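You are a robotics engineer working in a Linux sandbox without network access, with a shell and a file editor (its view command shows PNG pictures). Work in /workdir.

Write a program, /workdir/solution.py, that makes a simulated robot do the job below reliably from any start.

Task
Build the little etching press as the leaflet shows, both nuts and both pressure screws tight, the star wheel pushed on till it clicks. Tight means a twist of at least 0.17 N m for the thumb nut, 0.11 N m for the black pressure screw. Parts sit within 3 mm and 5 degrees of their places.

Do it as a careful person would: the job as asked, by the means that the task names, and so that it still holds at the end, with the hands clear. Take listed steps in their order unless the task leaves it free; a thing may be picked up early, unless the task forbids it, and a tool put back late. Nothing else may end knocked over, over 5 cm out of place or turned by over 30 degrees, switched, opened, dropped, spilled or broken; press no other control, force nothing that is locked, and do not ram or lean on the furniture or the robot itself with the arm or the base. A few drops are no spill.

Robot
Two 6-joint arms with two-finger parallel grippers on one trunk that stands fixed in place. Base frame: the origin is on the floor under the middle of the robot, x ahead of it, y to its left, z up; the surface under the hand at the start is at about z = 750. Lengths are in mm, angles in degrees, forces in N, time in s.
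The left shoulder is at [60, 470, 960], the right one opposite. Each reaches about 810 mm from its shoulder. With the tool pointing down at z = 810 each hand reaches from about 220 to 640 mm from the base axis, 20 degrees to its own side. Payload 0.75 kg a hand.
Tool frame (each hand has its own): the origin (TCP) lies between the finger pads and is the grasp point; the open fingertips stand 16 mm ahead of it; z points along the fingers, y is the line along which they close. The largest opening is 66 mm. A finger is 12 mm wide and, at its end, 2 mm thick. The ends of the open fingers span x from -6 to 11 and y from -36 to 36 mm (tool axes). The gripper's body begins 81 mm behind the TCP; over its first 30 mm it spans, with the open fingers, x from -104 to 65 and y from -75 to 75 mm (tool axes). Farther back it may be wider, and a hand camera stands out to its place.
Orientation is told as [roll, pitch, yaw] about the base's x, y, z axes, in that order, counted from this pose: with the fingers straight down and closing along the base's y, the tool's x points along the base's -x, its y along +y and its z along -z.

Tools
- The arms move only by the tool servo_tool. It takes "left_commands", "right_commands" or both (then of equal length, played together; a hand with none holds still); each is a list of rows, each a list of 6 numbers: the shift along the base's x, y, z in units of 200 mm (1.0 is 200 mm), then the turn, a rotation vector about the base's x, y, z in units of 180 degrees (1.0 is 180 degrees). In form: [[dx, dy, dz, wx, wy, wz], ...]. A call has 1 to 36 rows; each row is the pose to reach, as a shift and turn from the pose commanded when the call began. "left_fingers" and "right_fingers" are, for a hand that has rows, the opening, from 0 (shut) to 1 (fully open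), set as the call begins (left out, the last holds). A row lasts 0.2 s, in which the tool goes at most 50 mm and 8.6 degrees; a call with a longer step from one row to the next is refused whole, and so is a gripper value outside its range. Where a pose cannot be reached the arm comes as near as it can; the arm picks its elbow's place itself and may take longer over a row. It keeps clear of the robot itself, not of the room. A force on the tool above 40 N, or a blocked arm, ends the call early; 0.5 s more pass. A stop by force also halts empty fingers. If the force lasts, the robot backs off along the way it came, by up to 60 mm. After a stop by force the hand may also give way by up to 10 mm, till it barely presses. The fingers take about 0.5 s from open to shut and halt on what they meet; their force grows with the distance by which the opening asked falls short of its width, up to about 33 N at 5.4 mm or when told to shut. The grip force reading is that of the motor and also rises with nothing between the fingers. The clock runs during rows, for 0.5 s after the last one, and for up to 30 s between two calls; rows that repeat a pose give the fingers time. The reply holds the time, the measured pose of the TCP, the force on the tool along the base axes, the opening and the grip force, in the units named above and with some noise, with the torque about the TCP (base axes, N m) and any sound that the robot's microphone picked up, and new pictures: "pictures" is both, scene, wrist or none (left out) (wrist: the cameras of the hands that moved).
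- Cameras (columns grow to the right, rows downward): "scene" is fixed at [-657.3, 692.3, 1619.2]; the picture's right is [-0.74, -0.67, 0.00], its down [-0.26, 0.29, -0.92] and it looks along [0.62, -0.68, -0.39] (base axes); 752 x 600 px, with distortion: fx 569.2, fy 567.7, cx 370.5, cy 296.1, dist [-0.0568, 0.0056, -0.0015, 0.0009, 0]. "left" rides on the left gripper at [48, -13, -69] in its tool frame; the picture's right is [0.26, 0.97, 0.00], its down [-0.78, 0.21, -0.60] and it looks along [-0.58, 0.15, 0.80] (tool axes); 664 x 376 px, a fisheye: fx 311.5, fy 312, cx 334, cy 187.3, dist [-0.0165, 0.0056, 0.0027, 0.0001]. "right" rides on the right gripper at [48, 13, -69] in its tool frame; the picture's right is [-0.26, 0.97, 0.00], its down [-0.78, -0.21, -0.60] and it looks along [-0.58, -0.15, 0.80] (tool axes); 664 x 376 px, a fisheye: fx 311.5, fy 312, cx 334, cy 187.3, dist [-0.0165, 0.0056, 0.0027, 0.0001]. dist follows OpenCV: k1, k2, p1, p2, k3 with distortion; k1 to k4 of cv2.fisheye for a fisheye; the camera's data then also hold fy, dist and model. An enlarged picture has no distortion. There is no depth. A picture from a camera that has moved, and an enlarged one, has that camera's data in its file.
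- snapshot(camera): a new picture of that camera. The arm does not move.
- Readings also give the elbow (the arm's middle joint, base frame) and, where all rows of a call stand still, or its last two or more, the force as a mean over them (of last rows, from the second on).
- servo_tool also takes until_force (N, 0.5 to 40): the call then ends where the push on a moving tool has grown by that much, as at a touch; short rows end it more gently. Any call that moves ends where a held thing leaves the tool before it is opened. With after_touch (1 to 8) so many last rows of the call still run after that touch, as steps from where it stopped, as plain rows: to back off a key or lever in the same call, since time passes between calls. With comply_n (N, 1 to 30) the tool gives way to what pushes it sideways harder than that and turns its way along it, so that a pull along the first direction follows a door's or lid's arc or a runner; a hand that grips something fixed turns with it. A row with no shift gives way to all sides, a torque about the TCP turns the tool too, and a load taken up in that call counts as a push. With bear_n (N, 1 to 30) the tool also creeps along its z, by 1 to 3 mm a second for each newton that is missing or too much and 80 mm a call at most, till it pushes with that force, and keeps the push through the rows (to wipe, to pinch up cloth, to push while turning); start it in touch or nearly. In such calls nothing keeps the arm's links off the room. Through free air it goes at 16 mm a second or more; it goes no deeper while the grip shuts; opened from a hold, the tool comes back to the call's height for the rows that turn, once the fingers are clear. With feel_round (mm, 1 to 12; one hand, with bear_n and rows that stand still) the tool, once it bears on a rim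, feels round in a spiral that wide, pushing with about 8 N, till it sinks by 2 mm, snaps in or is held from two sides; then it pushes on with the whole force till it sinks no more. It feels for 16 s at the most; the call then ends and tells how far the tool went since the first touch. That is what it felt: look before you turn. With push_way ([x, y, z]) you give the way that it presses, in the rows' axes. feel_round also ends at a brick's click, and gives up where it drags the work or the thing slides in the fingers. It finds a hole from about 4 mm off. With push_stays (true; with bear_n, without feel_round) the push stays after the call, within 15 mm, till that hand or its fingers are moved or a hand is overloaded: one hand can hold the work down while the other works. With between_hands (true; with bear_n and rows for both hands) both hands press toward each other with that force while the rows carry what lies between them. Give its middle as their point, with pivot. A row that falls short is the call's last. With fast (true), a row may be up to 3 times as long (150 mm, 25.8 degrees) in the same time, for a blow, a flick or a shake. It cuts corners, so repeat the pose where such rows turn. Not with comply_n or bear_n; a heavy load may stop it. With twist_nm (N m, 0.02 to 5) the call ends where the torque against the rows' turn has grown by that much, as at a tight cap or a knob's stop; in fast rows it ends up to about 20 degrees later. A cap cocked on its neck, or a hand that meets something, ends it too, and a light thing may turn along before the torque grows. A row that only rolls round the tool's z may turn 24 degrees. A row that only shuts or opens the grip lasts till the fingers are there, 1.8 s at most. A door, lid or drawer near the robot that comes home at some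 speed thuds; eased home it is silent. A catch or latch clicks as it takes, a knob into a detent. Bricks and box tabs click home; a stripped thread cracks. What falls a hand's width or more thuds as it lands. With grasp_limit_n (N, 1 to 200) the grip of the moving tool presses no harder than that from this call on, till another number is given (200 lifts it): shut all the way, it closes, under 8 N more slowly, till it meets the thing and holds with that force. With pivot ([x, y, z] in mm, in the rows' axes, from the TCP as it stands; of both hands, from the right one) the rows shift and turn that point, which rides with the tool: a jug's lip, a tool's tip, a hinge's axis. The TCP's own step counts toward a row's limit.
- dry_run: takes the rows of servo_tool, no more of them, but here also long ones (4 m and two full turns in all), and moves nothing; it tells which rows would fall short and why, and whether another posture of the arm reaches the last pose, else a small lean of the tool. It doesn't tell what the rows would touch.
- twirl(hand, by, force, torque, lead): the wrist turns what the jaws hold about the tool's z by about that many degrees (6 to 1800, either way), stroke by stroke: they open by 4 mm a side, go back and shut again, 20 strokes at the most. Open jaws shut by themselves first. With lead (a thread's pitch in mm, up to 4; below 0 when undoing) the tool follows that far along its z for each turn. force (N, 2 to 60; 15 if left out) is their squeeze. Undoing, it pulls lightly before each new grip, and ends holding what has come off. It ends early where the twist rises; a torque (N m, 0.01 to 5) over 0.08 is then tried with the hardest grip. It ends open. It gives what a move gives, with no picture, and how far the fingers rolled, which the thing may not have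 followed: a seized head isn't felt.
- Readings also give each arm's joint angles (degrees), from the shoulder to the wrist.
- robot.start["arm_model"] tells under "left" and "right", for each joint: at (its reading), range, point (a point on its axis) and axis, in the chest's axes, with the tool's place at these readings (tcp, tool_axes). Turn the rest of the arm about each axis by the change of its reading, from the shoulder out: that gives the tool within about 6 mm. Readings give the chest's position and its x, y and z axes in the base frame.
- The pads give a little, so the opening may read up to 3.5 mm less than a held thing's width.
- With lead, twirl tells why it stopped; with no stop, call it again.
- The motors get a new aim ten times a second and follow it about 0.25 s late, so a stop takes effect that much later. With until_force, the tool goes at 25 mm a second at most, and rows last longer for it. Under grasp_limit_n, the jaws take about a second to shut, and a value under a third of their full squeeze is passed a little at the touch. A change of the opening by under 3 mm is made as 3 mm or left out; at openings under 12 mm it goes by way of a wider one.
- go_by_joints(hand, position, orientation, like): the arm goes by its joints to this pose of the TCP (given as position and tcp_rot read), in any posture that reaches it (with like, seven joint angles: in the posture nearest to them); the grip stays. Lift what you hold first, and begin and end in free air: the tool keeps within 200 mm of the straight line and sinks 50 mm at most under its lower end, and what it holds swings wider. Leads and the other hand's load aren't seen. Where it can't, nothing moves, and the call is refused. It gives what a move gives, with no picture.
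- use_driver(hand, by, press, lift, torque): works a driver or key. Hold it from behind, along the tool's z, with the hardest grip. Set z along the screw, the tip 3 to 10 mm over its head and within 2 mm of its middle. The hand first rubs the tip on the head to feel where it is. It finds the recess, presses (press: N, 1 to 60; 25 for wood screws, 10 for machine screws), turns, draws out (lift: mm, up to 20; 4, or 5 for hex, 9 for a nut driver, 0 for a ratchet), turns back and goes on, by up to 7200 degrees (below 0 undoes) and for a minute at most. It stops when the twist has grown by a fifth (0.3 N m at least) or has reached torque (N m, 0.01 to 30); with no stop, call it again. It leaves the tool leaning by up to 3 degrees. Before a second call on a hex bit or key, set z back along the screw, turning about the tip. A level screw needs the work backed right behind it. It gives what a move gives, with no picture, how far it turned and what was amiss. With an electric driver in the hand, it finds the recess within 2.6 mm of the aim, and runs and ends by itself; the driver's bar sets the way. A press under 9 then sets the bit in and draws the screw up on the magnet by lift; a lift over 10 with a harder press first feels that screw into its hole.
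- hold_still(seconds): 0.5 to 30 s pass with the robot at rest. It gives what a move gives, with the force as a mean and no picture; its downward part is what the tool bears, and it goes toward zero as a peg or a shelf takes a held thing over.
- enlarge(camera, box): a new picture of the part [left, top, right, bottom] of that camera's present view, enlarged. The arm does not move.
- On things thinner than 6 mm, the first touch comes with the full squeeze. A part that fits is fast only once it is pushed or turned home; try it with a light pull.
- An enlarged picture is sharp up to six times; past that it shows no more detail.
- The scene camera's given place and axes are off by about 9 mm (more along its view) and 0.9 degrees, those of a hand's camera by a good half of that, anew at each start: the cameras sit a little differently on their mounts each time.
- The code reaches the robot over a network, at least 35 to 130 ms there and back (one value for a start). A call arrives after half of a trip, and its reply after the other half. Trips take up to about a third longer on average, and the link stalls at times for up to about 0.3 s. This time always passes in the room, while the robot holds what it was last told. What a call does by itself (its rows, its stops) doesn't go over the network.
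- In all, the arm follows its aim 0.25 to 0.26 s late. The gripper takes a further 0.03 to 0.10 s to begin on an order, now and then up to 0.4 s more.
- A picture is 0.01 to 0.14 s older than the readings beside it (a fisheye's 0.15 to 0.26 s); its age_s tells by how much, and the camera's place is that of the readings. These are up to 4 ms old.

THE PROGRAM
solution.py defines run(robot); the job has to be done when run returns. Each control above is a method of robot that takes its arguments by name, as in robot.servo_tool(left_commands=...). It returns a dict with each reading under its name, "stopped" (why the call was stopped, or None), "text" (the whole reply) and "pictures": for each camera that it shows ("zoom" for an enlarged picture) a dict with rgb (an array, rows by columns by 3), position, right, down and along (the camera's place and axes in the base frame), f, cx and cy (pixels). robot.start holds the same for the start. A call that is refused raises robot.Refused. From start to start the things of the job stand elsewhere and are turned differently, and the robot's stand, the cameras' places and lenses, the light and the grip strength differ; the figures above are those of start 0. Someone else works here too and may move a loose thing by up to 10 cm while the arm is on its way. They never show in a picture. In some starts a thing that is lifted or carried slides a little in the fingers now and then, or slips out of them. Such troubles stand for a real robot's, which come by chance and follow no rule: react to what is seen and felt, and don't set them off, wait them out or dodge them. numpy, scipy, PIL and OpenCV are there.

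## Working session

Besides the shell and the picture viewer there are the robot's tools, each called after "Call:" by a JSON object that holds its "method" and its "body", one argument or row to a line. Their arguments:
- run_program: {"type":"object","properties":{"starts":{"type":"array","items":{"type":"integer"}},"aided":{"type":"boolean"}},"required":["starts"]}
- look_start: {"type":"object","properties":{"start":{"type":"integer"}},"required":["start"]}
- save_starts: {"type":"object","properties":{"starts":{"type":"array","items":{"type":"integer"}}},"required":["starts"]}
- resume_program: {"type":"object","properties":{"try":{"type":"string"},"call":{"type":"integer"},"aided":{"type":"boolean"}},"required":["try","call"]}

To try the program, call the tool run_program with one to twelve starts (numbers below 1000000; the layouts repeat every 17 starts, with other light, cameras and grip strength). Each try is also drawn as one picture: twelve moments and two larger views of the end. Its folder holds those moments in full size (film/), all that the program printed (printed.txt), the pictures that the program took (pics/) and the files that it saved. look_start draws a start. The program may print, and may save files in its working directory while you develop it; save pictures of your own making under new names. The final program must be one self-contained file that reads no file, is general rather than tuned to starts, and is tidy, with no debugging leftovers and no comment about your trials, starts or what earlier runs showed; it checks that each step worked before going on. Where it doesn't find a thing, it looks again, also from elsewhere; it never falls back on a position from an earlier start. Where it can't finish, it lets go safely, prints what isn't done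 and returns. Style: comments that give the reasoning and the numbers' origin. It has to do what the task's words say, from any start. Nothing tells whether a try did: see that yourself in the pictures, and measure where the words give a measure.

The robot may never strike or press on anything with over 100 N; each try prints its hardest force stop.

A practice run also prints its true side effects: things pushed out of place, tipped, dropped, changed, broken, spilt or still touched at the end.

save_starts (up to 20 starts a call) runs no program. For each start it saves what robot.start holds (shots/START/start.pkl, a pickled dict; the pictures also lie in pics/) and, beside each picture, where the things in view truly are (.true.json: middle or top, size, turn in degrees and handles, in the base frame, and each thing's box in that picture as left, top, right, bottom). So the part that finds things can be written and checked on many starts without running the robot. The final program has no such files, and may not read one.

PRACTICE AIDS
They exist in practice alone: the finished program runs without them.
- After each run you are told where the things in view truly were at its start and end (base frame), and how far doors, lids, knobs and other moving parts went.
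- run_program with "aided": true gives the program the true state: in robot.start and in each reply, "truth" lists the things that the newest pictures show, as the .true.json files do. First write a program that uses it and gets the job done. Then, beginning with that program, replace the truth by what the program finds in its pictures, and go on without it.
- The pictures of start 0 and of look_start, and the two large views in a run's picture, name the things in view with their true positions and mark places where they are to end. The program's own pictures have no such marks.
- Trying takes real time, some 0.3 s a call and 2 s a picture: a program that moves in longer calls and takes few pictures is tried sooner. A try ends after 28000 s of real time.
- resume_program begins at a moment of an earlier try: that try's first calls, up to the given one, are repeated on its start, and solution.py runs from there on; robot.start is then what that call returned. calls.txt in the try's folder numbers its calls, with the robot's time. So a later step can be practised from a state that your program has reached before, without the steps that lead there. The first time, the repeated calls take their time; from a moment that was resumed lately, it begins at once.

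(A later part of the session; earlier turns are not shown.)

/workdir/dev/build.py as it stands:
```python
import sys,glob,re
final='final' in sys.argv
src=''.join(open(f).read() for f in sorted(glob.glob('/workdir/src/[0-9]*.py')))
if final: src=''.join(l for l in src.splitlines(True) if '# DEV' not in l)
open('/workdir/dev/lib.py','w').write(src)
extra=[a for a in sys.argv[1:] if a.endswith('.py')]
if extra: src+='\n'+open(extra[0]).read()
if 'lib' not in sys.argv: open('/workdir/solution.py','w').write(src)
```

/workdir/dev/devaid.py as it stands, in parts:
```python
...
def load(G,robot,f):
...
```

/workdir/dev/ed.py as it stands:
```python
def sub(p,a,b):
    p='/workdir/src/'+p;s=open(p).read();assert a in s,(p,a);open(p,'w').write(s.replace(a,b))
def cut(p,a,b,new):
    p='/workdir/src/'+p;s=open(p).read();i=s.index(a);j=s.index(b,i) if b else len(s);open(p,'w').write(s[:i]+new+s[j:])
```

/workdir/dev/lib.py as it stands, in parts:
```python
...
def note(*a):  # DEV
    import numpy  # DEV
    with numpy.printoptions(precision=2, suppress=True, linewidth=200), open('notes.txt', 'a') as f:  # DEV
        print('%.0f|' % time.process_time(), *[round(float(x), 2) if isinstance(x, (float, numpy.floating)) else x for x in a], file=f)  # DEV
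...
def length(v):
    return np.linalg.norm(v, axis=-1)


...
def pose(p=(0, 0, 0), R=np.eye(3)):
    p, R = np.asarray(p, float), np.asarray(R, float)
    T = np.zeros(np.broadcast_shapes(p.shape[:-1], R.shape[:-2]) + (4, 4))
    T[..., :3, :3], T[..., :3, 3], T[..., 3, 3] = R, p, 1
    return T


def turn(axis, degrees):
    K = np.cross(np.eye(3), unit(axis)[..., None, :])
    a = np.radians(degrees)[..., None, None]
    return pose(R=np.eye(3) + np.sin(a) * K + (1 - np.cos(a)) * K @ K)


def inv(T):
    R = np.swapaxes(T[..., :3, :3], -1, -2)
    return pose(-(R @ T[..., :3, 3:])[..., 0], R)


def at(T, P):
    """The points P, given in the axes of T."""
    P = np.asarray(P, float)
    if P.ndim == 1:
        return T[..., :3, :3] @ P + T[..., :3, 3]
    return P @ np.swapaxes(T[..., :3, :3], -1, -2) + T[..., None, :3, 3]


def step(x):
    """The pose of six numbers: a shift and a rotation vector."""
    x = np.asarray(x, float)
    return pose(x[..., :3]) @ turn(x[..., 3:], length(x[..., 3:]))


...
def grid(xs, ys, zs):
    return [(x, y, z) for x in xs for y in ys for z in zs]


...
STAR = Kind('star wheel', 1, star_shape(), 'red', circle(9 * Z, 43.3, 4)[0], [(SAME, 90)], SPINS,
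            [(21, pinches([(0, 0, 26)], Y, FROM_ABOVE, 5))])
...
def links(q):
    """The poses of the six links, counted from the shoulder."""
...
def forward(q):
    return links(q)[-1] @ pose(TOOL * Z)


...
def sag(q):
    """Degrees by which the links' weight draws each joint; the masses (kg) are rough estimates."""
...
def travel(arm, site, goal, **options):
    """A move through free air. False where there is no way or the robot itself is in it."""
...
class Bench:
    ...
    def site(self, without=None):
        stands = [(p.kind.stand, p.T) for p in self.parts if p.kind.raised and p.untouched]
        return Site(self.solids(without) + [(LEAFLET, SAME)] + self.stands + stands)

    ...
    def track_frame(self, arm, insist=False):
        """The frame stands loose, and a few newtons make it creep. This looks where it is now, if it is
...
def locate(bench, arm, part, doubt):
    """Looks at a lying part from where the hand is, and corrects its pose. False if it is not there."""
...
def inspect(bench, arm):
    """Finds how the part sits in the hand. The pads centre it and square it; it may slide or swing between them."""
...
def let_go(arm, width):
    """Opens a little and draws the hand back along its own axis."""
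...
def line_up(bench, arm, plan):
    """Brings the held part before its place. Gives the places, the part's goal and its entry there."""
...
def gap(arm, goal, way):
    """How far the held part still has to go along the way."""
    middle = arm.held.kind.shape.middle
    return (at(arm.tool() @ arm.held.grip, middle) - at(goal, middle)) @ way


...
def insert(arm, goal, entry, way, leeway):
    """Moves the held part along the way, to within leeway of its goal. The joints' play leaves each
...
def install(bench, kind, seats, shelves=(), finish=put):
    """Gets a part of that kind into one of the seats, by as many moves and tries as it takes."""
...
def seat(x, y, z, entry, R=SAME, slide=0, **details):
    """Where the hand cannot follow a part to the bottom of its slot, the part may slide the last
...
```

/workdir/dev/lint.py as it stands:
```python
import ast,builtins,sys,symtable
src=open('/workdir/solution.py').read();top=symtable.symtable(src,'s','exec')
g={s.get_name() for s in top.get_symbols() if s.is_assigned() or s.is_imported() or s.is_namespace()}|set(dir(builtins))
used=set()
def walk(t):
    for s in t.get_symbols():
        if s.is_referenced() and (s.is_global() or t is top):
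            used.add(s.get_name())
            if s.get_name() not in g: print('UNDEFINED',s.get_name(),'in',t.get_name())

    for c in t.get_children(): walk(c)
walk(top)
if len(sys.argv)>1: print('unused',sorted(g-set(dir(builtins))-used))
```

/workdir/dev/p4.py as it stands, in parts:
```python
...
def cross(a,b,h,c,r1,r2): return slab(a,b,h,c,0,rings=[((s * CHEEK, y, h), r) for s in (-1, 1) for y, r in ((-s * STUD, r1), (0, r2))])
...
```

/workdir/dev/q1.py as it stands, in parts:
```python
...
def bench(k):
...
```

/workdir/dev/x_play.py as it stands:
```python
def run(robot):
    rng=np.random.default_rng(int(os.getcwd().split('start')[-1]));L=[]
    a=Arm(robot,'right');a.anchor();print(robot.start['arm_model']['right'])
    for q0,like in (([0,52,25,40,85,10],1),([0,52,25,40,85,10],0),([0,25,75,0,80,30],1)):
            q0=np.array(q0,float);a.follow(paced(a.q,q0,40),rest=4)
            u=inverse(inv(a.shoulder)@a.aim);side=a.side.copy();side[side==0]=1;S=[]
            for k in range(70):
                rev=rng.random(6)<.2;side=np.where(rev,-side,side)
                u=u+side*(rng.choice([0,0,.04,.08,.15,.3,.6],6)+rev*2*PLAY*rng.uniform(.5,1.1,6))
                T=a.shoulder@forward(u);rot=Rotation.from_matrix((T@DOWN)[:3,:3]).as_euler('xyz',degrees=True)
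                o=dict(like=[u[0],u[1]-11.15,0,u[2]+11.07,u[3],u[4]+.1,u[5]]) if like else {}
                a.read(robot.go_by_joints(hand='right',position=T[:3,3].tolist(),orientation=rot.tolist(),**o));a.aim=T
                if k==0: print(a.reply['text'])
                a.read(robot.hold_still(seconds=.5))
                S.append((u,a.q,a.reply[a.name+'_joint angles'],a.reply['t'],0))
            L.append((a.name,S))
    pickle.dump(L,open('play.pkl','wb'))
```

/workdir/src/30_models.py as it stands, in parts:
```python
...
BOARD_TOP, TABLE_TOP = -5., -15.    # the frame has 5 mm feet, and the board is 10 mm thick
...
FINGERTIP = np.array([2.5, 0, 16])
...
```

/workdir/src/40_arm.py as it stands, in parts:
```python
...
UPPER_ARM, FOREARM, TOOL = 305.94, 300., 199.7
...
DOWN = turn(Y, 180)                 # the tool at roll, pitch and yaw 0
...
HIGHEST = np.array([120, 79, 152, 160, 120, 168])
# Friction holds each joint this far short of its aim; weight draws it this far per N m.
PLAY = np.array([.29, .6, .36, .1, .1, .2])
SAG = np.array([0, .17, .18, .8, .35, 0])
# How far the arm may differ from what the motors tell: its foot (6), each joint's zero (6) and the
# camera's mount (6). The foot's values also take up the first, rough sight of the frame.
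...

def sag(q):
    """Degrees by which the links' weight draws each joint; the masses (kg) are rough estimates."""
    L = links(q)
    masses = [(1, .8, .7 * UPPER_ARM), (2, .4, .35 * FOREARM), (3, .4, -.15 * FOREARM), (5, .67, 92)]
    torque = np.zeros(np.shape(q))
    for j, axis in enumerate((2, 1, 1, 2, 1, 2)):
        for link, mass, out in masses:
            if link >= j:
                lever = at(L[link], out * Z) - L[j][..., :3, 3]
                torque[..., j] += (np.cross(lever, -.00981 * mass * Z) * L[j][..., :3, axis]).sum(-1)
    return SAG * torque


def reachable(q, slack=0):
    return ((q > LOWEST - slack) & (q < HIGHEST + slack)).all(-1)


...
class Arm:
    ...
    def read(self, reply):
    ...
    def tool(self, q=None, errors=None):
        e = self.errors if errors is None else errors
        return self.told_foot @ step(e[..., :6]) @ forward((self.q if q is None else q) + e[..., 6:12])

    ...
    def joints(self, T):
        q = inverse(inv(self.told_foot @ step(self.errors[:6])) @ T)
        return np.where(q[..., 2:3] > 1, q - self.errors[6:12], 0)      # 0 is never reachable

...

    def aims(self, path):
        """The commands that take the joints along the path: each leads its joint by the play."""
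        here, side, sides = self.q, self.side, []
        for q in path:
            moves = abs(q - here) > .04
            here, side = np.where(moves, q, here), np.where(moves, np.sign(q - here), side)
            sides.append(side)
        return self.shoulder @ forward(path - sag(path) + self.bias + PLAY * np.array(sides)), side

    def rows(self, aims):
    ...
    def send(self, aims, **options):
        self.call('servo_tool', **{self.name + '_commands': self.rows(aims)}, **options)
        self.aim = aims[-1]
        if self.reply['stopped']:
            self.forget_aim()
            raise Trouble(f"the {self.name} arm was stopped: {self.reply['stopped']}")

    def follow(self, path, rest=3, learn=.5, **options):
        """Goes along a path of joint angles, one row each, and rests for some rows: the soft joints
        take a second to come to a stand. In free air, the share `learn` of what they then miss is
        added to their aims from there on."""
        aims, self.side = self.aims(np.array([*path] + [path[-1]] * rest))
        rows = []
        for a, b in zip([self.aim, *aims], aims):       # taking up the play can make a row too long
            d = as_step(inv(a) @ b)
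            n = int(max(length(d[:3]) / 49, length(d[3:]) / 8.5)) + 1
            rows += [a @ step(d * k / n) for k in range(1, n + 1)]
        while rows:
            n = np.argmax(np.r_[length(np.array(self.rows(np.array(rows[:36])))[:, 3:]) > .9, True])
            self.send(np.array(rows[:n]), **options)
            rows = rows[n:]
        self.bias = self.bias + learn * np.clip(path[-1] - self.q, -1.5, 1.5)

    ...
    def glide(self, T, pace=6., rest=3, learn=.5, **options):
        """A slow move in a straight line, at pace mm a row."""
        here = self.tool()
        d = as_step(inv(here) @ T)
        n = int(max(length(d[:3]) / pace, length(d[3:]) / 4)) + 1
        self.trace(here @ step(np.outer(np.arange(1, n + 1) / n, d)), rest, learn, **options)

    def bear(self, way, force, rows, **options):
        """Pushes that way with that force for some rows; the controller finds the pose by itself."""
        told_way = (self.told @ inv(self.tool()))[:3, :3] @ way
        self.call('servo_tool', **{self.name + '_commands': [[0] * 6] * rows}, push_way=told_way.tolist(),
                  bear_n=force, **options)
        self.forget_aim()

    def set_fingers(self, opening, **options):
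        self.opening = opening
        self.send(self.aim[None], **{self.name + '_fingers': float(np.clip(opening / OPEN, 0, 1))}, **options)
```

```bash
cd /workdir; tail -n +15 runs/033_start5/notes.txt | grep -v pic | cut -c1-260
```

```text
2|   inspect star wheel 2 0.85 299 slid [ 0.39  0.05 -0.61  0.28 -0.18  0.14] w 19.6 at [  76.86 -330.13   33.07] TRUE [  77 -330   35] yaw -178.0 tilt 0
2| put [1.0] True [-44.91  -0.7   70.3 ] lean 60.01
2|   inspect star wheel 2 0.77 301 slid [-0.1  -0.07  0.08  0.1  -0.15  0.09] w 19.6 at [-97.89   3.89  72.29] TRUE [-98   3  72] yaw -92.0 tilt 90
2|   track [0.8, 0.8] 418 [ 3.56 -1.84 -0.01 -0.01  0.01 -2.27] TRUE none
2| out 29 0 0 [-77.64  -0.83  70.82] [-3.4 -7.1  2.7] 1832.3 []
2| out 26 0 0 [-75.65  -0.04  70.51] [-4. -7.  2.] 1833.8 []
2| out 23.5 0 0 [-72.56  -1.74  70.02] [-4.1 -6.7  1.2] 1835.2 []
2| out 15 0 0 [-66.21   1.19  70.23] [-4.6 -8.4  2.6] 1837.0 []
2| bear 6 [-63.38   1.46  69.57] [-9.4 -7.8  2.8] 1840.6 []
2|   still [-63.38   1.46  69.47] [-9.1 -7.6  2.9] 1842.2 []
2|   inspect star wheel 2 0.79 298 slid [ 0.03  0.01 -0.13 -0.14 -0.01 -0.01] w 19.6 at [-77.41   4.1   69.27] TRUE [-77   3  69] yaw -92.0 tilt 90
2| bear 9 [-62.34   1.87  67.26] [-11.1  -1.7   2.5] 1846.0 []
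2|   still [-62.26   1.94  67.06] [-10.5  -1.    1.8] 1847.7 []
2|   inspect star wheel 2 0.8 301 slid [-0.24 -0.15 -0.02 -0.77  1.16  0.05] w 19.6 at [-76.64   4.27  67.21] TRUE [-77   3  67] yaw -93.0 tilt 91
2| bear 12 [-61.62   2.14  65.65] [-17.1  -7.8   2.5] 1851.5 []
2|   still [-61.43   2.21  65.55] [-16.6  -8.6   3.5] 1853.1 []
2|   inspect star wheel 2 0.76 304 slid [-0.37 -0.1  -0.04 -0.38  1.52  0.53] w 19.7 at [-76.14   4.57  65.64] TRUE [-76   4  66] yaw -94.0 tilt 92
2| bear 15 [-60.86   2.25  64.76] [-17.6  -6.1   1.9] 1856.8 []
2|   still [-60.67   2.22  64.31] [-16.1  -4.3   2.6] 1858.4 []
2| bear 18 [-54.78   0.58  59.36] [-17.9   0.4   0.8] 1862.0 []
2|   still [-54.7    0.74  59.46] [-17.4  -0.9   0.4] 1863.6 []
2| bear 21 [-54.03   1.5   58.95] [-21.3   1.6   2.5] 1867.2 []
2|   still [-53.88   1.62  58.94] [-21.1   0.2   1.7] 1868.8 []
2| bear 24 [-54.19   0.83  59.63] [-5.6 -6.9  3.4] 1871.6 ['stops so far: 1', 'stopped in row 11 (right hand): the arm was blocked; the commanded pose is now the measured one']
2|   still [-54.39   0.82  59.68] [-5.7 -7.4  3.1] 1873.2 ['stops so far: 1']
3| bear 27 [-49.25   7.24  57.46] [-24.9  -6.1   4.3] 1876.8 ['stops so far: 1']
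3|   still [-49.07   7.3   57.35] [-25.1  -6.3   5. ] 1878.4 ['stops so far: 1']
3| open [-38.3    5.64  62.87] [-13.9   0.2   0.9] 1879.4 ['stops so far: 1']
3|   still [-37.03   5.81  63.29] [-12.2  -0.8   0. ] 1881.0 ['stops so far: 1']
3|   locate star wheel [0.25, 0.28] 0.03 214 moved [-0.23 -1.06  0.41 -2.58  2.62  0.25] at [-76.48   5.22  65.54] TRUE [-67  -3  77] yaw -83.0 tilt 85
```

```bash
cd /workdir/dev; cat > /tmp/k.py <<'E'
import sys,pickle;sys.path.insert(0,'/workdir/dev')
from lib import *
np.set_printoptions(precision=2,suppress=True,linewidth=200)
log=pickle.load(open('/workdir/runs/032_start5/log.pkl','rb'))
for q,a,F,T in log[:12]:
    L=links(q);p=forward(q)[:3,3]
    tau=np.array([(np.cross(p-L[j][:3,3],F)/1000+T)@L[j][:3,ax] for j,ax in enumerate((2,1,1,2,1,2))])
    print(a-q+sag(q),'  tau',-tau)
print(q,sag(q))
E
python /tmp/k.py; grep -n "pickle\|log" x_play.py x_noise.py | head; ls ../runs/012* ../runs/018* | head -30
```

```text
[-0.22  0.95 -0.61 -0.08  0.04  0.15]   tau [ 0.22  0.3  -1.07 -0.34 -1.01  0.07]
[-0.26  0.97 -0.82  0.31  0.1  -0.84]   tau [ 0.96  0.05 -1.31 -0.45 -1.23 -0.03]
[-0.33  0.91 -0.59  0.13  0.05 -0.44]   tau [ 1.11  0.1  -1.47 -0.47 -1.35 -0.06]
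[-0.43  0.96 -0.66  0.06 -0.17 -0.49]   tau [ 1.18 -0.21 -1.69 -0.58 -1.47 -0.06]
[-0.6   0.96 -0.63 -0.29 -0.42 -0.47]   tau [ 1.15  0.23 -1.99 -0.72 -1.98 -0.11]
[-0.96 -0.47  0.51 -0.69 -0.62  0.2 ]   tau [-1.65 -0.78  0.39 -0.1   0.85 -0.08]
[-1.   -0.53  0.26  0.07  0.05  0.08]   tau [-2.62 -0.47  1.25  0.31  1.59  0.08]
[-1.23 -0.29 -0.59 -0.32 -0.12 -0.44]   tau [-0.78 -1.4  -1.89 -0.85 -0.64 -0.08]
[-0.93 -0.4   0.3  -0.11  0.45  0.6 ]   tau [-2.4  -0.26  1.87  0.56  1.92  0.08]
[-1.09  0.87 -0.35 -0.36  0.39  0.12]   tau [ 0.74 -0.03 -1.35 -0.45 -1.02 -0.02]
[-1.22 -0.72  0.56  0.05  0.45  0.47]   tau [-2.93 -1.22  1.97  0.54  2.61  0.11]
[ 0.18  0.84 -0.51  0.31  0.12  0.02]   tau [ 1.41  0.24 -1.23 -0.25 -1.22  0.09]
[ 63.59  64.35  56.94 -73.07  57.88 -67.37] [ 0.    1.46  0.56  0.33 -0.07 -0.  ]
x_play.py:17:    pickle.dump(L,open('play.pkl','wb'))
x_noise.py:19:    pickle.dump(L,open('noise.pkl','wb'))
../runs/012_start0:
calls.txt
film
film.png
log.pkl
pics
printed.txt
solution.py

../runs/012_start5:
calls.txt
film
film.png
log.pkl
pics
printed.txt
solution.py

../runs/012_start7:
calls.txt
film
film.png
log.pkl
pics
printed.txt
solution.py

../runs/018_start3:
calls.txt
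film
```

```bash
cd /workdir/dev; cat > x_stiff.py <<'E'
def run(robot):
    import sys;sys.path.insert(0,'/workdir/dev');import devaid
    b=devaid.load(globals(),robot,'/workdir/runs/029_start5/q0.pkl')
    for a in b.arms: a.heard=''
    arm=b.arms[1];n=arm.name;site=b.site();log=[]
    b.track_frame(arm,True)
    gap_=cv2.distanceTransform((site.heights==BOARD_TOP).astype(np.uint8),cv2.DIST_L2,3)
    sp=np.array(grid(range(-200,-90,8),range(-200,60,8),[BOARD_TOP]));spot=sp[gap_[tuple((sp[:,:2]-site.CORNER).astype(int).T)].argmax()];note(spot)
    arm.set_fingers(0)
    for k,(ax,l) in enumerate(((Y,-30),(X,25))):
        T=pose(spot)@turn(ax,l)@DOWN@pose(-FINGERTIP)
        note(travel(arm,site,arm.joints(pose(50*Z)@T)))
        arm.glide(T,4);q0=arm.q.copy()
        L=links(q0);R=(arm.tool()@inv(forward(q0)))[:3,:3];p=at(forward(q0),FINGERTIP)
        J=np.array([np.cross(L[j][:3,a],p-L[j][:3,3])/1000 for j,a in enumerate((2,1,1,2,1,2))])
        C=np.array([.3,.17,.18,.8,.35,0])
        for F in [(0,0,-5),(0,0,-10),(0,0,-15),(0,0,-20),(5,0,-20),(10,0,-20),(0,0,-20),(-5,0,-20),(-10,0,-20),(0,0,-20),(0,5,-20),(0,10,-20),(0,0,-20),(0,-5,-20),(0,-10,-20),(0,0,-20),(0,0,-10),(0,0,0)]:
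            dq=C*(J@R.T@np.array(F,float));aq=q0-sag(q0)+dq+PLAY*np.sign(dq)
            try: arm.send(np.array([arm.shoulder@forward(aq)]*5))
            except Trouble as t: note(t);continue
            r=arm.reply;log.append((arm.q,aq,r[n+'_wrist_force'],r[n+'_wrist_torque']))
            note(F,np.array(r[n+'_wrist_force']),at(arm.tool(),FINGERTIP)-spot,aq-arm.q+sag(arm.q))
        arm.glide(pose(50*Z)@T,6)
    pickle.dump(log,open('log.pkl','wb'))
E
python build.py x_stiff.py; python lint.py
```

```text
(no output)
```

Call:
{"method": "resume_program", "body": {
  "try": "029_start5",
  "call": 1110
}}

```text
start 5: the program ran to its end; ended at 1889 s after 50 calls; force stops 0; side effects: none; picture: runs/034_start5/film.png
truly, at the start (base frame, mm): short bearing block middle [343.0, 143.0, 766.0], turned -9.0 degrees; tall bearing block middle [365.0, -444.0, 759.0], turned 39.0 degrees; guide roller middle [480.0, 290.0, 775.0], turned -90.0 degrees; short bearing block middle [371.0, 341.0, 766.0], turned -78.0 degrees; tall bearing block middle [469.0, -155.0, 773.0], turned 23.0 degrees; guide roller middle [480.0, 355.0, 775.0], turned -90.0 degrees; lower roller middle [485.0, 200.0, 782.0], turned -90.0 degrees; long-shafted roller middle [484.0, -200.0, 782.0], turned -90.0 degrees; little press bed middle [610.0, 280.0, 773.0], turned -90.0 degrees; felt pad middle [385.0, 0.0, 772.0], turned -90.0 degrees; crosshead middle [500.0, -295.0, 773.0], turned -90.0 degrees; thumb nut middle [458.0, -397.0, 767.0], turned 167.0 degrees; thumb nut middle [441.0, -110.0, 767.0], turned 156.0 degrees; black pressure screw middle [625.0, -423.0, 774.0], turned -124.0 degrees; black pressure screw middle [575.0, -150.0, 774.0], turned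 -91.0 degrees; little star wheel middle [632.0, -332.0, 778.0], turned -178.0 degrees
truly, at the end (base frame, mm): tall bearing block middle [598.0, -3.0, 852.0], turned 88.0 degrees; guide roller middle [555.0, -74.0, 799.0], turned -92.0 degrees; short bearing block middle [520.0, -1.0, 782.0], turned -92.0 degrees; tall bearing block middle [520.0, 0.0, 852.0], turned 88.0 degrees; guide roller middle [560.0, 70.0, 799.0], turned -92.0 degrees; lower roller middle [558.0, -2.0, 792.0], turned 88.0 degrees; long-shafted roller middle [548.0, -1.0, 835.0], turned -92.0 degrees; little press bed middle [557.0, 0.0, 811.0], turned -90.0 degrees; felt pad middle [558.0, 0.0, 818.0], turned -90.0 degrees; crosshead middle [560.0, -3.0, 873.0], turned -92.0 degrees; thumb nut middle [459.0, -396.0, 767.0], turned 167.0 degrees; thumb nut middle [597.0, -25.0, 884.0], turned 178.0 degrees; black pressure screw middle [628.0, -423.0, 775.0], turned -34.0 degrees; black pressure screw middle [579.0, -149.0, 775.0], turned -2.0 degrees; little star wheel middle [633.0, -331.0, 778.0], turned -178.0 degrees; little press work board middle [501.0, 1.0, 763.0], turned -90.0 degrees
```

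```bash
cd /workdir/dev; tail -38 ../runs/034_start5/notes.txt | head -19 | cut -c1-140; cat > /tmp/k.py <<'E'
import sys,pickle;sys.path.insert(0,'/workdir/dev')
from lib import *
np.set_printoptions(precision=2,suppress=True,linewidth=200)
log=pickle.load(open('/workdir/runs/034_start5/log.pkl','rb'))
D=[];TT=[]
for q,a,F,T in log:
    L=links(q);p=forward(q)[:3,3]
    tau=np.array([(np.cross(p-L[j][:3,3],F)/1000+T)@L[j][:3,ax] for j,ax in enumerate((2,1,1,2,1,2))])
    D.append(a-q+sag(q));TT.append(-tau)
D=np.array(D);TT=np.array(TT)
for j in range(6):
    c=np.polyfit(TT[:,j],D[:,j],1);c2=np.polyfit(D[:,j],TT[:,j],1);print(j,c,1/c2[0],np.corrcoef(TT[:,j],D[:,j])[0,1],np.ptp(TT[:,j]),np.std(D[:,j]-np.polyval(c,TT[:,j])))
for d,t in list(zip(D,TT))[18:]: print(d[:5],t[:5])
E
python /tmp/k.py
```

```text
2| True
2| (0, 0, -5) [2.9 2.4 5.9] [1.65 2.21 4.75] [ 0.22  0.98  0.6   0.79 -0.01 -0.52]
2| (0, 0, -10) [1.8 0.4 8.3] [1.66 2.16 4.8 ] [0.39 1.45 0.86 0.2  0.23 0.35]
2| (0, 0, -15) [ 2.2  0.4 11.2] [1.66 2.16 4.8 ] [0.39 1.86 1.1  0.4  0.23 0.35]
2| (0, 0, -20) [ 3.3  0.2 15.9] [1.74 2.07 4.88] [ 0.35  2.28  1.24  1.18  0.27 -0.4 ]
2| (5, 0, -20) [-0.3  2.  15.5] [1.75 2.18 4.79] [-0.63  2.16  1.02  0.56  0.32 -0.03]
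2| (10, 0, -20) [-2.1  2.3 14.8] [1.84 2.28 4.7 ] [-1.06  2.03  0.77  0.23  0.38  0.23]
2| (0, 0, -20) [ 4.3  2.6 14.7] [1.71 2.08 4.85] [ 0.29  2.28  1.13  1.77  0.31 -0.84]
2| (-5, 0, -20) [ 6.1  1.6 15. ] [1.62 1.99 4.97] [ 0.78  2.44  1.38  1.85  0.36 -0.64]
2| (-10, 0, -20) [ 9.4  3.  17.1] [1.43 1.78 4.97] [ 1.23  2.58  1.65  1.93  0.3  -0.64]
2| (0, 0, -20) [ 5.1  2.5 12.9] [1.23 1.98 4.88] [ 0.36  2.35  1.15  0.99  0.34 -0.14]
2| (0, 5, -20) [ 3.8 -1.3 16.1] [1.22 1.99 4.79] [ 0.96  2.23  0.85  1.04 -0.16 -0.09]
2| (0, 10, -20) [ 1.3 -5.5 14.3] [1.23 1.98 4.78] [ 1.53  2.1   0.61  1.03 -0.61 -0.17]
2| (0, 0, -20) [ 2.2 -0.3 14.4] [1.26 1.93 4.87] [ 0.29  2.29  1.28  0.9   0.06 -0.27]
2| (0, -5, -20) [ 2.4  2.7 15.4] [1.29 1.95 4.81] [-0.74  2.43  1.64  0.06  0.53  0.61]
2| (0, -10, -20) [ 2.7  6.  16. ] [1.36 1.96 4.89] [-1.38  2.55  1.82  0.61  0.94  0.04]
2| (0, 0, -20) [ 0.9 -0.2 20.1] [1.32 1.96 4.75] [ 0.28  2.3   1.13  1.54  0.24 -0.74]
2| (0, 0, -10) [ 0.5 -1.2  9.6] [1.13 2.04 4.76] [ 0.26  1.48  0.7   0.84  0.14 -0.37]
2| (0, 0, 0) [-1.5 -2.  -0.9] [1.39 1.67 5.05] [-0.04  0.03  0.05 -0.12 -0.33 -0.16]
0 [0.68 0.01] 0.7341479283512131 0.9628289432366753 4.55318 0.19937760670876833
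1 [0.23 0.32] 0.25353601405398174 0.9557270240844069 11.247424943278526 0.18301166993887374
2 [0.2  0.22] 0.24110751920581025 0.9066723705478917 9.358455377578181 0.18113486742356633
3 [1.01 0.09] 1.102685605394472 0.955252235565482 3.5482432703909144 0.30258619768227457
4 [0.56 0.03] 0.6516187454202442 0.9229486251811644 3.074775198627842 0.13781695839346494
5 [-0.86 -0.07] -46.73672707747166 -0.13547640475496794 0.18727455595539982 0.3264782043414564
[ 0.35  1.03  0.56 -0.5  -0.09] [ 0.21  3.55  2.33 -0.44  0.22]
[ 0.37  1.49  0.67 -0.81  0.11] [ 0.54  6.61  3.41 -0.74 -0.17]
[ 0.35  1.92  0.91 -0.91  0.16] [ 0.67  7.76  4.55 -0.94  0.12]
[ 0.38  2.34  1.15 -1.16  0.14] [ 0.29  8.63  4.79 -1.05  0.03]
[-0.58  2.15  0.91 -1.31 -0.35] [-1.04  7.57  2.69 -1.08 -1.06]
[-1.08  1.91  0.91 -0.75 -1.03] [-1.76  8.17  2.84 -1.23 -1.5 ]
[ 0.32  2.3   1.31 -0.78 -0.02] [-0.08  8.38  4.89 -1.22  0.03]
[ 0.78  2.42  1.66 -0.76  0.43] [ 1.1   8.44  5.67 -0.97  0.9 ]
[ 1.24  2.55  1.93 -0.92  0.83] [ 1.69 10.43  7.52 -1.21  1.38]
[ 0.37  2.28  1.31 -0.95 -0.07] [ 0.28  8.51  3.99 -0.98 -0.35]
[ 0.97  2.2   1.16 -0.4  -0.08] [ 1.59  8.89  4.28 -0.63 -0.18]
[ 1.59  2.12  0.98  0.18 -0.13] [ 1.85  8.06  3.07 -0.31 -0.43]
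[ 0.36  2.32  1.23 -0.99  0.06] [ 0.82  8.3   5.08 -1.09  0.35]
[-0.8   2.35  1.48 -1.49  0.14] [-0.94  9.17  5.56 -1.69  0.14]
[-1.39  2.43  1.65 -2.01  0.1 ] [-2.07  9.53  6.34 -2.04  0.3 ]
[ 0.39  2.32  1.19 -1.14  0.08] [ 1.08 10.28  6.08 -1.12  0.31]
[ 0.34  1.47  0.76 -0.62 -0.03] [ 0.25  5.06  2.3  -0.44 -0.18]
[-0.02  0.    0.03  0.03 -0.38] [ 0.21 -0.58 -0.84  0.2  -0.21]
```

```bash
cd /workdir
cd dev; cat > /tmp/e.py <<'E'
import sys;sys.path.insert(0,'/workdir/dev')
from ed import *
sub('40_arm.py',"""# Friction holds each joint this far short of its aim; weight draws it this far per N m.
PLAY = np.array([.29, .6, .36, .1, .1, .2])
SAG = np.array([0, .17, .18, .8, .35, 0])
""","""# Friction holds each joint this far short of its aim, and it gives way this far per N m (measured
# by pressing on the board).
PLAY = np.array([.29, .6, .36, .1, .1, .2])
GIVE = np.array([.7, .23, .24, 1.05, .55, 0])
""")
cut('40_arm.py',"def sag(q):","def reachable",'''def give(q, loads):
    """Degrees by which each joint gives way to loads: (link, mm along its z, force in the shoulder's axes)."""
    L, torque = links(q), np.zeros(np.shape(q))
    for j, axis in enumerate((2, 1, 1, 2, 1, 2)):
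        for link, out, force in loads:
            if link >= j:
                lever = at(L[link], out * Z) - L[j][..., :3, 3]
                torque[..., j] += (np.cross(lever / 1000, force) * L[j][..., :3, axis]).sum(-1)
    return GIVE * torque


def sag(q):
    """How far the links' weights (N, fitted to the arm's droop) draw each joint."""
    return give(q, [(1, .7 * UPPER_ARM, -5.8 * Z), (2, .35 * FOREARM, -2.9 * Z), (3, -.15 * FOREARM, -2.9 * Z),
                    (5, 92, -4.9 * Z)])


''')
cut('40_arm.py',"    def bear(","    def set_fingers(","")
sub('40_arm.py',"""    def aims(self, path):
        \"\"\"The commands that take the joints along the path: each leads its joint by the play.\"\"\"
""","""    def aims(self, path, push=None):
        \"\"\"The commands that take the joints along the path: each leads its joint by the play. For a push
        (a force at the finger pads) it leads further by what the joint gives way under it: an aim
        simply set beyond the work would press mostly sideways, as the arm is far stiffer along its reach.\"\"\"
""")
sub('40_arm.py',"""        return self.shoulder @ forward(path - sag(path) + self.bias + PLAY * np.array(sides)), side
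""","""        lead = PLAY * np.array(sides)
        if push is not None:
            lead += give(path, [(5, TOOL + 10, push @ (self.told_foot @ step(self.errors[:6]))[:3, :3])])
        return self.shoulder @ forward(path - sag(path) + self.bias + lead), side
""")
sub('40_arm.py',"def follow(self, path, rest=3, learn=.5, **options):","def follow(self, path, rest=3, learn=.5, push=None, **options):")
sub('40_arm.py',"self.aims(np.array([*path] + [path[-1]] * rest))","self.aims(np.array([*path] + [path[-1]] * rest), push)")
E
python /tmp/e.py
cat > x_star.py <<'E'
def run(robot):
    import sys;sys.path.insert(0,'/workdir/dev');import devaid
    b=devaid.load(globals(),robot,'/workdir/runs/029_start5/q0.pkl')
    for a in b.arms: a.heard=''
    b.track_frame(b.arms[1],True)
    def fin(bench,arm,plan):
        part=arm.held;n=arm.name
        places,goal,entry=line_up(bench,arm,plan);way=places.way
        def st(tag):
            r=arm.reply
            odd=[l for l in r['text'].split('\n') if l.split(':')[0].split('_')[0] not in('t','left','right','chest position','chest axes') and 'joints allow' not in l]
            T=inv(bench.frame)@arm.tool()@part.grip
            note(tag,T[:3,3],T[1:3,2]*57,np.array(r[n+'_wrist_force']),'lead',int(length((arm.aim-arm.told)[:3,3])),odd)
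        def go(out,learn=0,F=0):
            try: arm.glide(pose(out*way)@goal@inv(part.grip),4,learn=learn,push=-F*way)
            except Trouble as t: note(t)
            st('out %.1f F %g'%(out,F))
        for out in (29,26,23.5): go(out,learn=.5)
        go(16);F=1
        for i in range(24):
            left=gap(arm,goal,way)
            go(max(left-3,-1),F=F)
            if arm.heard: break
            if left-gap(arm,goal,way)<1: F+=2
            if F>30 or (F>14 and left>6): break
        inspect(bench,arm)
        go(gap(arm,goal,way))
        arm.set_fingers(31);st('open')
        let_go(arm,part.width);locate(bench,arm,part,4)
        return True
    install(b,STAR,[seat(-49.3,0,70.3,20,turn(Y,-90),way=-X)],finish=fin)
E
python build.py x_star.py; python lint.py; python - <<'E'
import sys;sys.path.insert(0,'/workdir/dev')
from lib import *
print(sag(np.array([63.59,64.35,56.94,-73.07,57.88,-67.37])))
E
```

```text
[ 0.          1.46420212  0.55090041  0.32773241 -0.07625706  0.        ]
```

Call:
{"method": "resume_program", "body": {
  "try": "029_start5",
  "call": 1110,
  "aided": true
}}

```text
start 5: the program ran to its end; ended at 1872 s after 50 calls; force stops 0; side effects: none; picture: runs/035_start5/film.png
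truly, at the start (base frame, mm): short bearing block middle [343.0, 143.0, 766.0], turned -9.0 degrees; tall bearing block middle [365.0, -444.0, 759.0], turned 39.0 degrees; guide roller middle [480.0, 290.0, 775.0], turned -90.0 degrees; short bearing block middle [371.0, 341.0, 766.0], turned -78.0 degrees; tall bearing block middle [469.0, -155.0, 773.0], turned 23.0 degrees; guide roller middle [480.0, 355.0, 775.0], turned -90.0 degrees; lower roller middle [485.0, 200.0, 782.0], turned -90.0 degrees; long-shafted roller middle [484.0, -200.0, 782.0], turned -90.0 degrees; little press bed middle [610.0, 280.0, 773.0], turned -90.0 degrees; felt pad middle [385.0, 0.0, 772.0], turned -90.0 degrees; crosshead middle [500.0, -295.0, 773.0], turned -90.0 degrees; thumb nut middle [458.0, -397.0, 767.0], turned 167.0 degrees; thumb nut middle [441.0, -110.0, 767.0], turned 156.0 degrees; black pressure screw middle [625.0, -423.0, 774.0], turned -124.0 degrees; black pressure screw middle [575.0, -150.0, 774.0], turned -91.0 degrees; little star wheel middle [632.0, -332.0, 778.0], turned -178.0 degrees
truly, at the end (base frame, mm): tall bearing block middle [599.0, -4.0, 852.0], turned 88.0 degrees; guide roller middle [556.0, -74.0, 799.0], turned -92.0 degrees; short bearing block middle [521.0, -1.0, 782.0], turned -92.0 degrees; tall bearing block middle [521.0, 0.0, 852.0], turned 88.0 degrees; guide roller middle [561.0, 70.0, 799.0], turned -92.0 degrees; lower roller middle [559.0, -2.0, 792.0], turned 88.0 degrees; long-shafted roller middle [551.0, -2.0, 835.0], turned -93.0 degrees; little press bed middle [558.0, 0.0, 811.0], turned -90.0 degrees; felt pad middle [560.0, -1.0, 818.0], turned -90.0 degrees; crosshead middle [560.0, -3.0, 873.0],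 turned -92.0 degrees; thumb nut middle [460.0, -396.0, 767.0], turned 167.0 degrees; thumb nut middle [598.0, -25.0, 884.0], turned 178.0 degrees; black pressure screw middle [629.0, -423.0, 775.0], turned -34.0 degrees; black pressure screw middle [579.0, -149.0, 775.0], turned -2.0 degrees; little star wheel middle [491.0, 1.0, 834.0], turned -93.0 degrees; little press work board middle [501.0, 1.0, 763.0], turned -90.0 degrees
```

```bash
cd /workdir; tail -n +16 runs/035_start5/notes.txt | grep -v pic | cut -c1-220
```

```text
2| put [1.0] True [-44.98  -0.88  70.3 ] lean 59.9
2|   inspect star wheel 2 0.8 297 slid [-0.09 -0.06  0.04 -0.02 -0.18  0.08] w 19.6 at [-98.14   5.01  72.88] TRUE [-98   5  73] yaw -92.0 tilt 90
2|   track [0.82, 0.82] 413 [ 3.88 -1.74 -0.01 -0.    0.   -2.24] TRUE none
2| out 29.0 F 0 [-76.27  -2.25  70.78] [ 0.38 -0.08] [-3.  -6.5  0.6] lead 14 []
2| out 26.0 F 0 [-75.32   0.12  70.53] [ 0.17 -0.07] [-3.  -7.9  1.9] lead 14 []
2| out 23.5 F 0 [-72.44   2.11  70.48] [-0.39 -0.09] [ 0.1  2.2 -0.3] lead 14 []
2| out 16.0 F 0 [-66.05  -1.18  70.54] [ 0.15 -0.12] [-3.8 -7.8  2.5] lead 14 []
2| out 13.8 F 1 [-63.03  -2.16  70.79] [0.33 0.1 ] [-3.9 -7.7  0.7] lead 15 []
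2| out 10.7 F 1 [-59.37  -2.45  70.65] [0.39 0.1 ] [-4.5 -7.6  0.9] lead 16 []
2| out 7.1 F 1 [-55.64  -2.26  70.62] [0.48 0.08] [-4.8 -6.8  0.9] lead 16 []
2| out 3.3 F 1 [-52.43  -1.96  70.68] [0.38 0.07] [-5.4 -7.1  1. ] lead 16 []
2| out 0.1 F 1 [-50.47  -0.52  70.64] [0.29 0.04] [-6.1 -8.   1.4] lead 17 []
2| out -1.0 F 1 [-49.97  -0.4   70.55] [0.29 0.04] [-5.9 -8.4  2.5] lead 17 []
2| out -1.0 F 3 [-49.89  -0.35  70.04] [0.22 0.04] [-5.6 -1.7  2.5] lead 20 []
2| out -1.0 F 5 [-49.81  -0.37  69.52] [ 0.08 -0.14] [-4.8  3.1  2.5] lead 27 []
2| out -1.0 F 7 [-49.7   -0.25  69.37] [ 0.07 -0.04] [-8.5 -1.7 -3.1] lead 43 []
2| out -1.0 F 9 [-49.59  -0.13  69.6 ] [0.21 0.14] [-12.5  -2.7  -2.6] lead 49 []
2| out -1.0 F 11 [-49.5   -0.04  69.66] [0.23 0.22] [-9.1  5.4 -2.7] lead 54 []
2| out -1.0 F 13 [-49.31  -0.05  69.54] [0.09 0.05] [-10.2   7.5  -3.8] lead 61 []
2| out -1.0 F 15 [-49.16  -0.08  69.41] [-0.17 -0.15] [-11.9   6.7  -4.4] lead 68 []
2| out -1.0 F 17 [-49.01   0.24  69.41] [-0.34 -0.15] [-15.9   3.8  -4.2] lead 77 []
2| out -1.0 F 19 [-48.86   0.15  69.73] [-0.19 -0.14] [-24.   -6.5   1.7] lead 79 []
2| the right arm was stopped: stopped in row 4 (right hand): the arm was blocked; the commanded pose is now the measured one
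2| out -1.0 F 21 [-49.92  -0.62  69.65] [-0.14 -0.03] [-2.8 -5.6  0.9] lead 20 ['stops so far: 1', 'stopped in row 4 (right hand): the arm was blocked; the commanded pose is now the measured one']
2| the right arm was stopped: stopped in row 5 (right hand): the arm was blocked; the commanded pose is now the measured one
2| out -1.0 F 23 [-49.71  -0.59  69.4 ] [-0.05 -0.12] [-3.7 -6.3  1.1] lead 20 ['stops so far: 2', 'stopped in row 5 (right hand): the arm was blocked; the commanded pose is now the measured one']
2| the right arm was stopped: stopped in row 5 (right hand): the arm was blocked; the commanded pose is now the measured one
2| out -1.0 F 25 [-49.64  -0.55  69.34] [-0.09 -0.23] [-3.3 -6.5  0.9] lead 20 ['stops so far: 3', 'stopped in row 5 (right hand): the arm was blocked; the commanded pose is now the measured one']
2| the right arm was stopped: stopped in row 5 (right hand): the arm was blocked; the commanded pose is now the measured one
2| out -1.0 F 27 [-49.6   -0.46  69.76] [-0.07 -0.02] [-2.9 -5.4  1.5] lead 20 ['stops so far: 4', 'stopped in row 5 (right hand): the arm was blocked; the commanded pose is now the measured one']
2| the right arm was stopped: stopped in row 5 (right hand): the arm was blocked; the commanded pose is now the measured one
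2| out -1.0 F 29 [-49.54  -0.55  69.41] [ 0.07 -0.16] [-2.7 -6.1  2.1] lead 20 ['stops so far: 5', 'stopped in row 5 (right hand): the arm was blocked; the commanded pose is now the measured one']
2|   inspect star wheel 2 0.8 298 slid [ 0.02 -0.08 -0.3  -0.54  0.11  0.  ] w 19.6 at [-63.79   1.68  69.62] TRUE [-64   1  69] yaw -93.0 tilt 90
2| out 0.5 F 0 [-49.6   -0.69  69.55] [ 0.41 -0.26] [-0.6  4.6  0.1] lead 25 ['stops so far: 5']
2| open [-49.4    1.88  68.2 ] [-0.29  0.01] [ 3.1  6.7 -2. ] lead 26 ['stops so far: 5']
3|   locate star wheel [0.81, 0.81] 0.68 407 moved [-0.14 -0.16  0.05 -0.28 -0.05  2.25] at [-63.84   1.58  69.76] TRUE [-64   1  69] yaw -93.0 tilt 90
```

```bash
cd /workdir/dev; python - <<'E'
s=open('x_star.py').read()
a=s.index("        def go(");b=s.index("        arm.set_fingers(31)")
s=s[:a]+'''        def go(out,learn=0,F=0,rest=3):
            T=pose(out*way)@goal@inv(part.grip);q=arm.joints(T)[None]
            for side in sorted(np.arange(-30,31),key=abs):
                push=-F*way+side*Y
                if length((arm.aims(q,push)[0][0]-arm.shoulder@forward(q[0]))[:3,3])<72: break
            try: arm.glide(T,4,learn=learn,push=push,rest=rest)
            except Trouble as t: note(t)
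            st('out %.1f F %g side %g'%(out,F,side))
        for out in (29,26,23.5): go(out,learn=.5)
        go(16);F=1
        for i in range(7): go(max(gap(arm,goal,way)-3,-1),F=1)
        for F in (8,14,18,20,22,24,26,28,30,32):
            go(gap(arm,goal,way)-1,F=F,rest=6)
            if arm.heard: break
        inspect(bench,arm)
        for F in (0,-2,-4,-6,0): go(gap(arm,goal,way)+(F<0),F=F)
'''+s[b:]
open('x_star.py','w').write(s)
E
python build.py x_star.py; python lint.py
```

```text
(no output)
```

Call:
{"method": "resume_program", "body": {
  "try": "029_start5",
  "call": 1110
}}

```text
start 5: the program ran to its end; ended at 1881 s after 51 calls; force stops 0; side effects: none; picture: runs/036_start5/film.png
truly, at the start (base frame, mm): short bearing block middle [343.0, 143.0, 766.0], turned -9.0 degrees; tall bearing block middle [365.0, -444.0, 759.0], turned 39.0 degrees; guide roller middle [480.0, 290.0, 775.0], turned -90.0 degrees; short bearing block middle [371.0, 341.0, 766.0], turned -78.0 degrees; tall bearing block middle [469.0, -155.0, 773.0], turned 23.0 degrees; guide roller middle [480.0, 355.0, 775.0], turned -90.0 degrees; lower roller middle [485.0, 200.0, 782.0], turned -90.0 degrees; long-shafted roller middle [484.0, -200.0, 782.0], turned -90.0 degrees; little press bed middle [610.0, 280.0, 773.0], turned -90.0 degrees; felt pad middle [385.0, 0.0, 772.0], turned -90.0 degrees; crosshead middle [500.0, -295.0, 773.0], turned -90.0 degrees; thumb nut middle [458.0, -397.0, 767.0], turned 167.0 degrees; thumb nut middle [441.0, -110.0, 767.0], turned 156.0 degrees; black pressure screw middle [625.0, -423.0, 774.0], turned -124.0 degrees; black pressure screw middle [575.0, -150.0, 774.0], turned -91.0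 degrees; little star wheel middle [632.0, -332.0, 778.0], turned -178.0 degrees
truly, at the end (base frame, mm): tall bearing block middle [604.0, -3.0, 852.0], turned 85.0 degrees; guide roller middle [557.0, -71.0, 799.0], turned -96.0 degrees; short bearing block middle [527.0, 5.0, 782.0], turned -96.0 degrees; tall bearing block middle [526.0, 4.0, 852.0], turned 85.0 degrees; guide roller middle [571.0, 72.0, 799.0], turned -96.0 degrees; lower roller middle [565.0, 1.0, 792.0], turned 84.0 degrees; long-shafted roller middle [554.0, 2.0, 835.0], turned -95.0 degrees; little press bed middle [563.0, 4.0, 811.0], turned -93.0 degrees; felt pad middle [565.0, 3.0, 818.0], turned -93.0 degrees; crosshead middle [566.0, 0.0, 873.0], turned -95.0 degrees; thumb nut middle [460.0, -396.0, 767.0], turned 167.0 degrees; thumb nut middle [603.0, -24.0, 884.0], turned 174.0 degrees; black pressure screw middle [629.0, -423.0, 775.0], turned -34.0 degrees; black pressure screw middle [579.0, -149.0, 775.0], turned -2.0 degrees; little star wheel middle [486.0, 6.0, 833.0], turned -94.0 degrees; little press work board middle [502.0, 1.0, 763.0], turned -90.0 degrees
```

```bash
cd /workdir; tail -n +22 runs/036_start5/notes.txt | grep -v pic | cut -c1-180
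```

```text
2| out 29.0 F 0 side 0 [-76.73  -1.63  70.7 ] [ 0.26 -0.07] [-3.4 -7.3  2.6] lead 14 []
2| out 26.0 F 0 side 0 [-75.08  -0.11  71.16] [ 0.21 -0.1 ] [-4.  -6.9  2. ] lead 13 []
2| out 23.5 F 0 side 0 [-73.14  -1.    70.42] [ 0.32 -0.01] [-2.9 -6.   1.3] lead 14 []
2| out 16.0 F 0 side 0 [-65.85   0.24  70.42] [-0.22  0.01] [-3.9 -7.1  1.2] lead 14 []
2| out 13.5 F 1 side 0 [-64.76   0.46  69.98] [-0.33  0.1 ] [-4.5 -6.   2.3] lead 16 []
2| out 12.5 F 1 side 0 [-62.26  -0.62  70.43] [-0.05  0.1 ] [-4.2 -6.5  1.7] lead 16 []
2| out 10.0 F 1 side 0 [-58.5   -1.11  70.73] [ 0.01 -0.  ] [-4.7 -7.8  2. ] lead 15 []
2| out 6.2 F 1 side 0 [-53.74  -1.58  70.61] [ 0.12 -0.02] [-3.9 -8.5  1.3] lead 15 []
2| out 1.4 F 1 side 0 [-49.96  -0.48  70.14] [0.06 0.04] [-5.7 -8.2  1.2] lead 16 []
2| out -1.0 F 1 side 0 [-49.76  -0.36  69.85] [0.04 0.24] [ -8.7 -10.1   2.4] lead 17 []
2| out -1.0 F 1 side 0 [-49.77  -0.37  69.85] [0.07 0.23] [-7.4 -6.1  2.4] lead 17 []
2| out -0.5 F 8 side 0 [-49.07   0.18  69.73] [0.19 0.12] [-12.   -1.9   1.6] lead 37 []
2| out -1.2 F 14 side 0 [-48.77   0.38  69.63] [0.04 0.13] [-16.5  -1.3  -2.5] lead 63 []
2| out -1.5 F 18 side 2 [-48.59   0.66  69.48] [-0.07  0.23] [-20.4  -4.2  -3.9] lead 72 []
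3| out -1.7 F 20 side 5 [-48.49   0.56  69.38] [-0.06  0.23] [-20.6  -3.9  -1.9] lead 71 []
3| out -1.8 F 22 side 7 [-48.3    0.65  69.39] [-0.03  0.22] [-20.   -4.4  -3.3] lead 73 []
3| out -2.0 F 24 side 10 [-46.67   2.5   69.67] [-0.57  0.07] [-16.7   2.5  -5. ] lead 71 []
3| out -3.6 F 26 side 11 [-46.47   2.72  69.73] [-0.6  -0.02] [-26.7 -13.5  -0.7] lead 72 []
3| out -3.8 F 28 side 14 [-44.71   4.58  70.2 ] [-0.74 -0.22] [-23.9 -10.1  -1.4] lead 71 []
3| out -5.6 F 30 side 19 [-43.95   5.02  70.3 ] [-1.07 -0.21] [-21.9  -8.5  -6.2] lead 72 []
3| out -6.3 F 32 side 22 [-41.58   8.05  71.57] [-1.86 -0.45] [-19.3  -5.8  -6.1] lead 71 []
3|   inspect star wheel 2 0.78 263 slid [ 0.26 -0.73 -0.66 -3.16 -2.53 -0.19] w 19.9 at [-56.48   8.76  71.09] 
3| out -7.1 F 0 side 0 [-44.63   5.14  69.8 ] [-1.06 -0.06] [ 1.5  9.4 -2.3] lead 24 []
3| out -3.7 F -2 side 0 [-45.69   4.55  70.45] [-0.84 -0.16] [10.4 10.5 -5.9] lead 23 []
3| out -2.6 F -4 side 0 [-46.7    4.61  70.39] [-0.83 -0.07] [10.7 11.3 -4. ] lead 26 []
3| out -1.6 F -6 side 0 [-52.91   5.58  69.38] [-0.57  0.05] [ 7.3  6.3 -2. ] lead 28 []
3| out 3.6 F 0 side 0 [-55.43   4.69  69.51] [-0.97 -0.17] [ 3.   7.6 -4.2] lead 24 []
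3| open [-51.98   0.49  69.07] [-0.28 -0.07] [ 3.8  6.6 -3.2] lead 24 []
3|   locate star wheel [0.25, 0.31] 0.22 421 moved [-0.94 -0.87  2.88 -1.81 -1.07  2.84] at [-59.36   7.97  72.13] 
```

```bash
cd /workdir/dev; python - <<'E'
s=open('x_star.py').read()
s=s.replace("push=-F*way+side*Y","push=-F*way+side*Y-Z*min(max(F-10,0),14)").replace("<72","<76").replace("for F in (8,14,18,20,22,24,26,28,30,32)","for F in (8,14,17,19,21,23,25,27,29,31,33)")
open('x_star.py','w').write(s)
E
python build.py x_star.py; python lint.py
```

```text
(no output)
```

Call:
{"method": "resume_program", "body": {
  "try": "029_start5",
  "call": 1110
}}

```text
start 5: the program ran to its end; ended at 1883 s after 52 calls; force stops 0; side effects: none; picture: runs/037_start5/film.png
truly, at the start (base frame, mm): short bearing block middle [343.0, 143.0, 766.0], turned -9.0 degrees; tall bearing block middle [365.0, -444.0, 759.0], turned 39.0 degrees; guide roller middle [480.0, 290.0, 775.0], turned -90.0 degrees; short bearing block middle [371.0, 341.0, 766.0], turned -78.0 degrees; tall bearing block middle [469.0, -155.0, 773.0], turned 23.0 degrees; guide roller middle [480.0, 355.0, 775.0], turned -90.0 degrees; lower roller middle [485.0, 200.0, 782.0], turned -90.0 degrees; long-shafted roller middle [484.0, -200.0, 782.0], turned -90.0 degrees; little press bed middle [610.0, 280.0, 773.0], turned -90.0 degrees; felt pad middle [385.0, 0.0, 772.0], turned -90.0 degrees; crosshead middle [500.0, -295.0, 773.0], turned -90.0 degrees; thumb nut middle [458.0, -397.0, 767.0], turned 167.0 degrees; thumb nut middle [441.0, -110.0, 767.0], turned 156.0 degrees; black pressure screw middle [625.0, -423.0, 774.0], turned -124.0 degrees; black pressure screw middle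 [575.0, -150.0, 774.0], turned -91.0 degrees; little star wheel middle [632.0, -332.0, 778.0], turned -178.0 degrees
truly, at the end (base frame, mm): tall bearing block middle [600.0, -4.0, 852.0], turned 88.0 degrees; guide roller middle [556.0, -74.0, 799.0], turned -92.0 degrees; short bearing block middle [521.0, 0.0, 782.0], turned -92.0 degrees; tall bearing block middle [522.0, 0.0, 852.0], turned 88.0 degrees; guide roller middle [562.0, 70.0, 799.0], turned -92.0 degrees; lower roller middle [560.0, -2.0, 792.0], turned 88.0 degrees; long-shafted roller middle [552.0, -1.0, 835.0], turned -93.0 degrees; little press bed middle [558.0, 1.0, 811.0], turned -90.0 degrees; felt pad middle [560.0, 0.0, 818.0], turned -90.0 degrees; crosshead middle [561.0, -3.0, 873.0], turned -92.0 degrees; thumb nut middle [460.0, -396.0, 767.0], turned 167.0 degrees; thumb nut middle [599.0, -24.0, 884.0], turned 177.0 degrees; black pressure screw middle [629.0, -423.0, 775.0], turned -34.0 degrees; black pressure screw middle [579.0, -149.0, 775.0], turned -2.0 degrees; little star wheel middle [489.0, 2.0, 834.0], turned -95.0 degrees; little press work board middle [502.0, 1.0, 763.0], turned -90.0 degrees
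```

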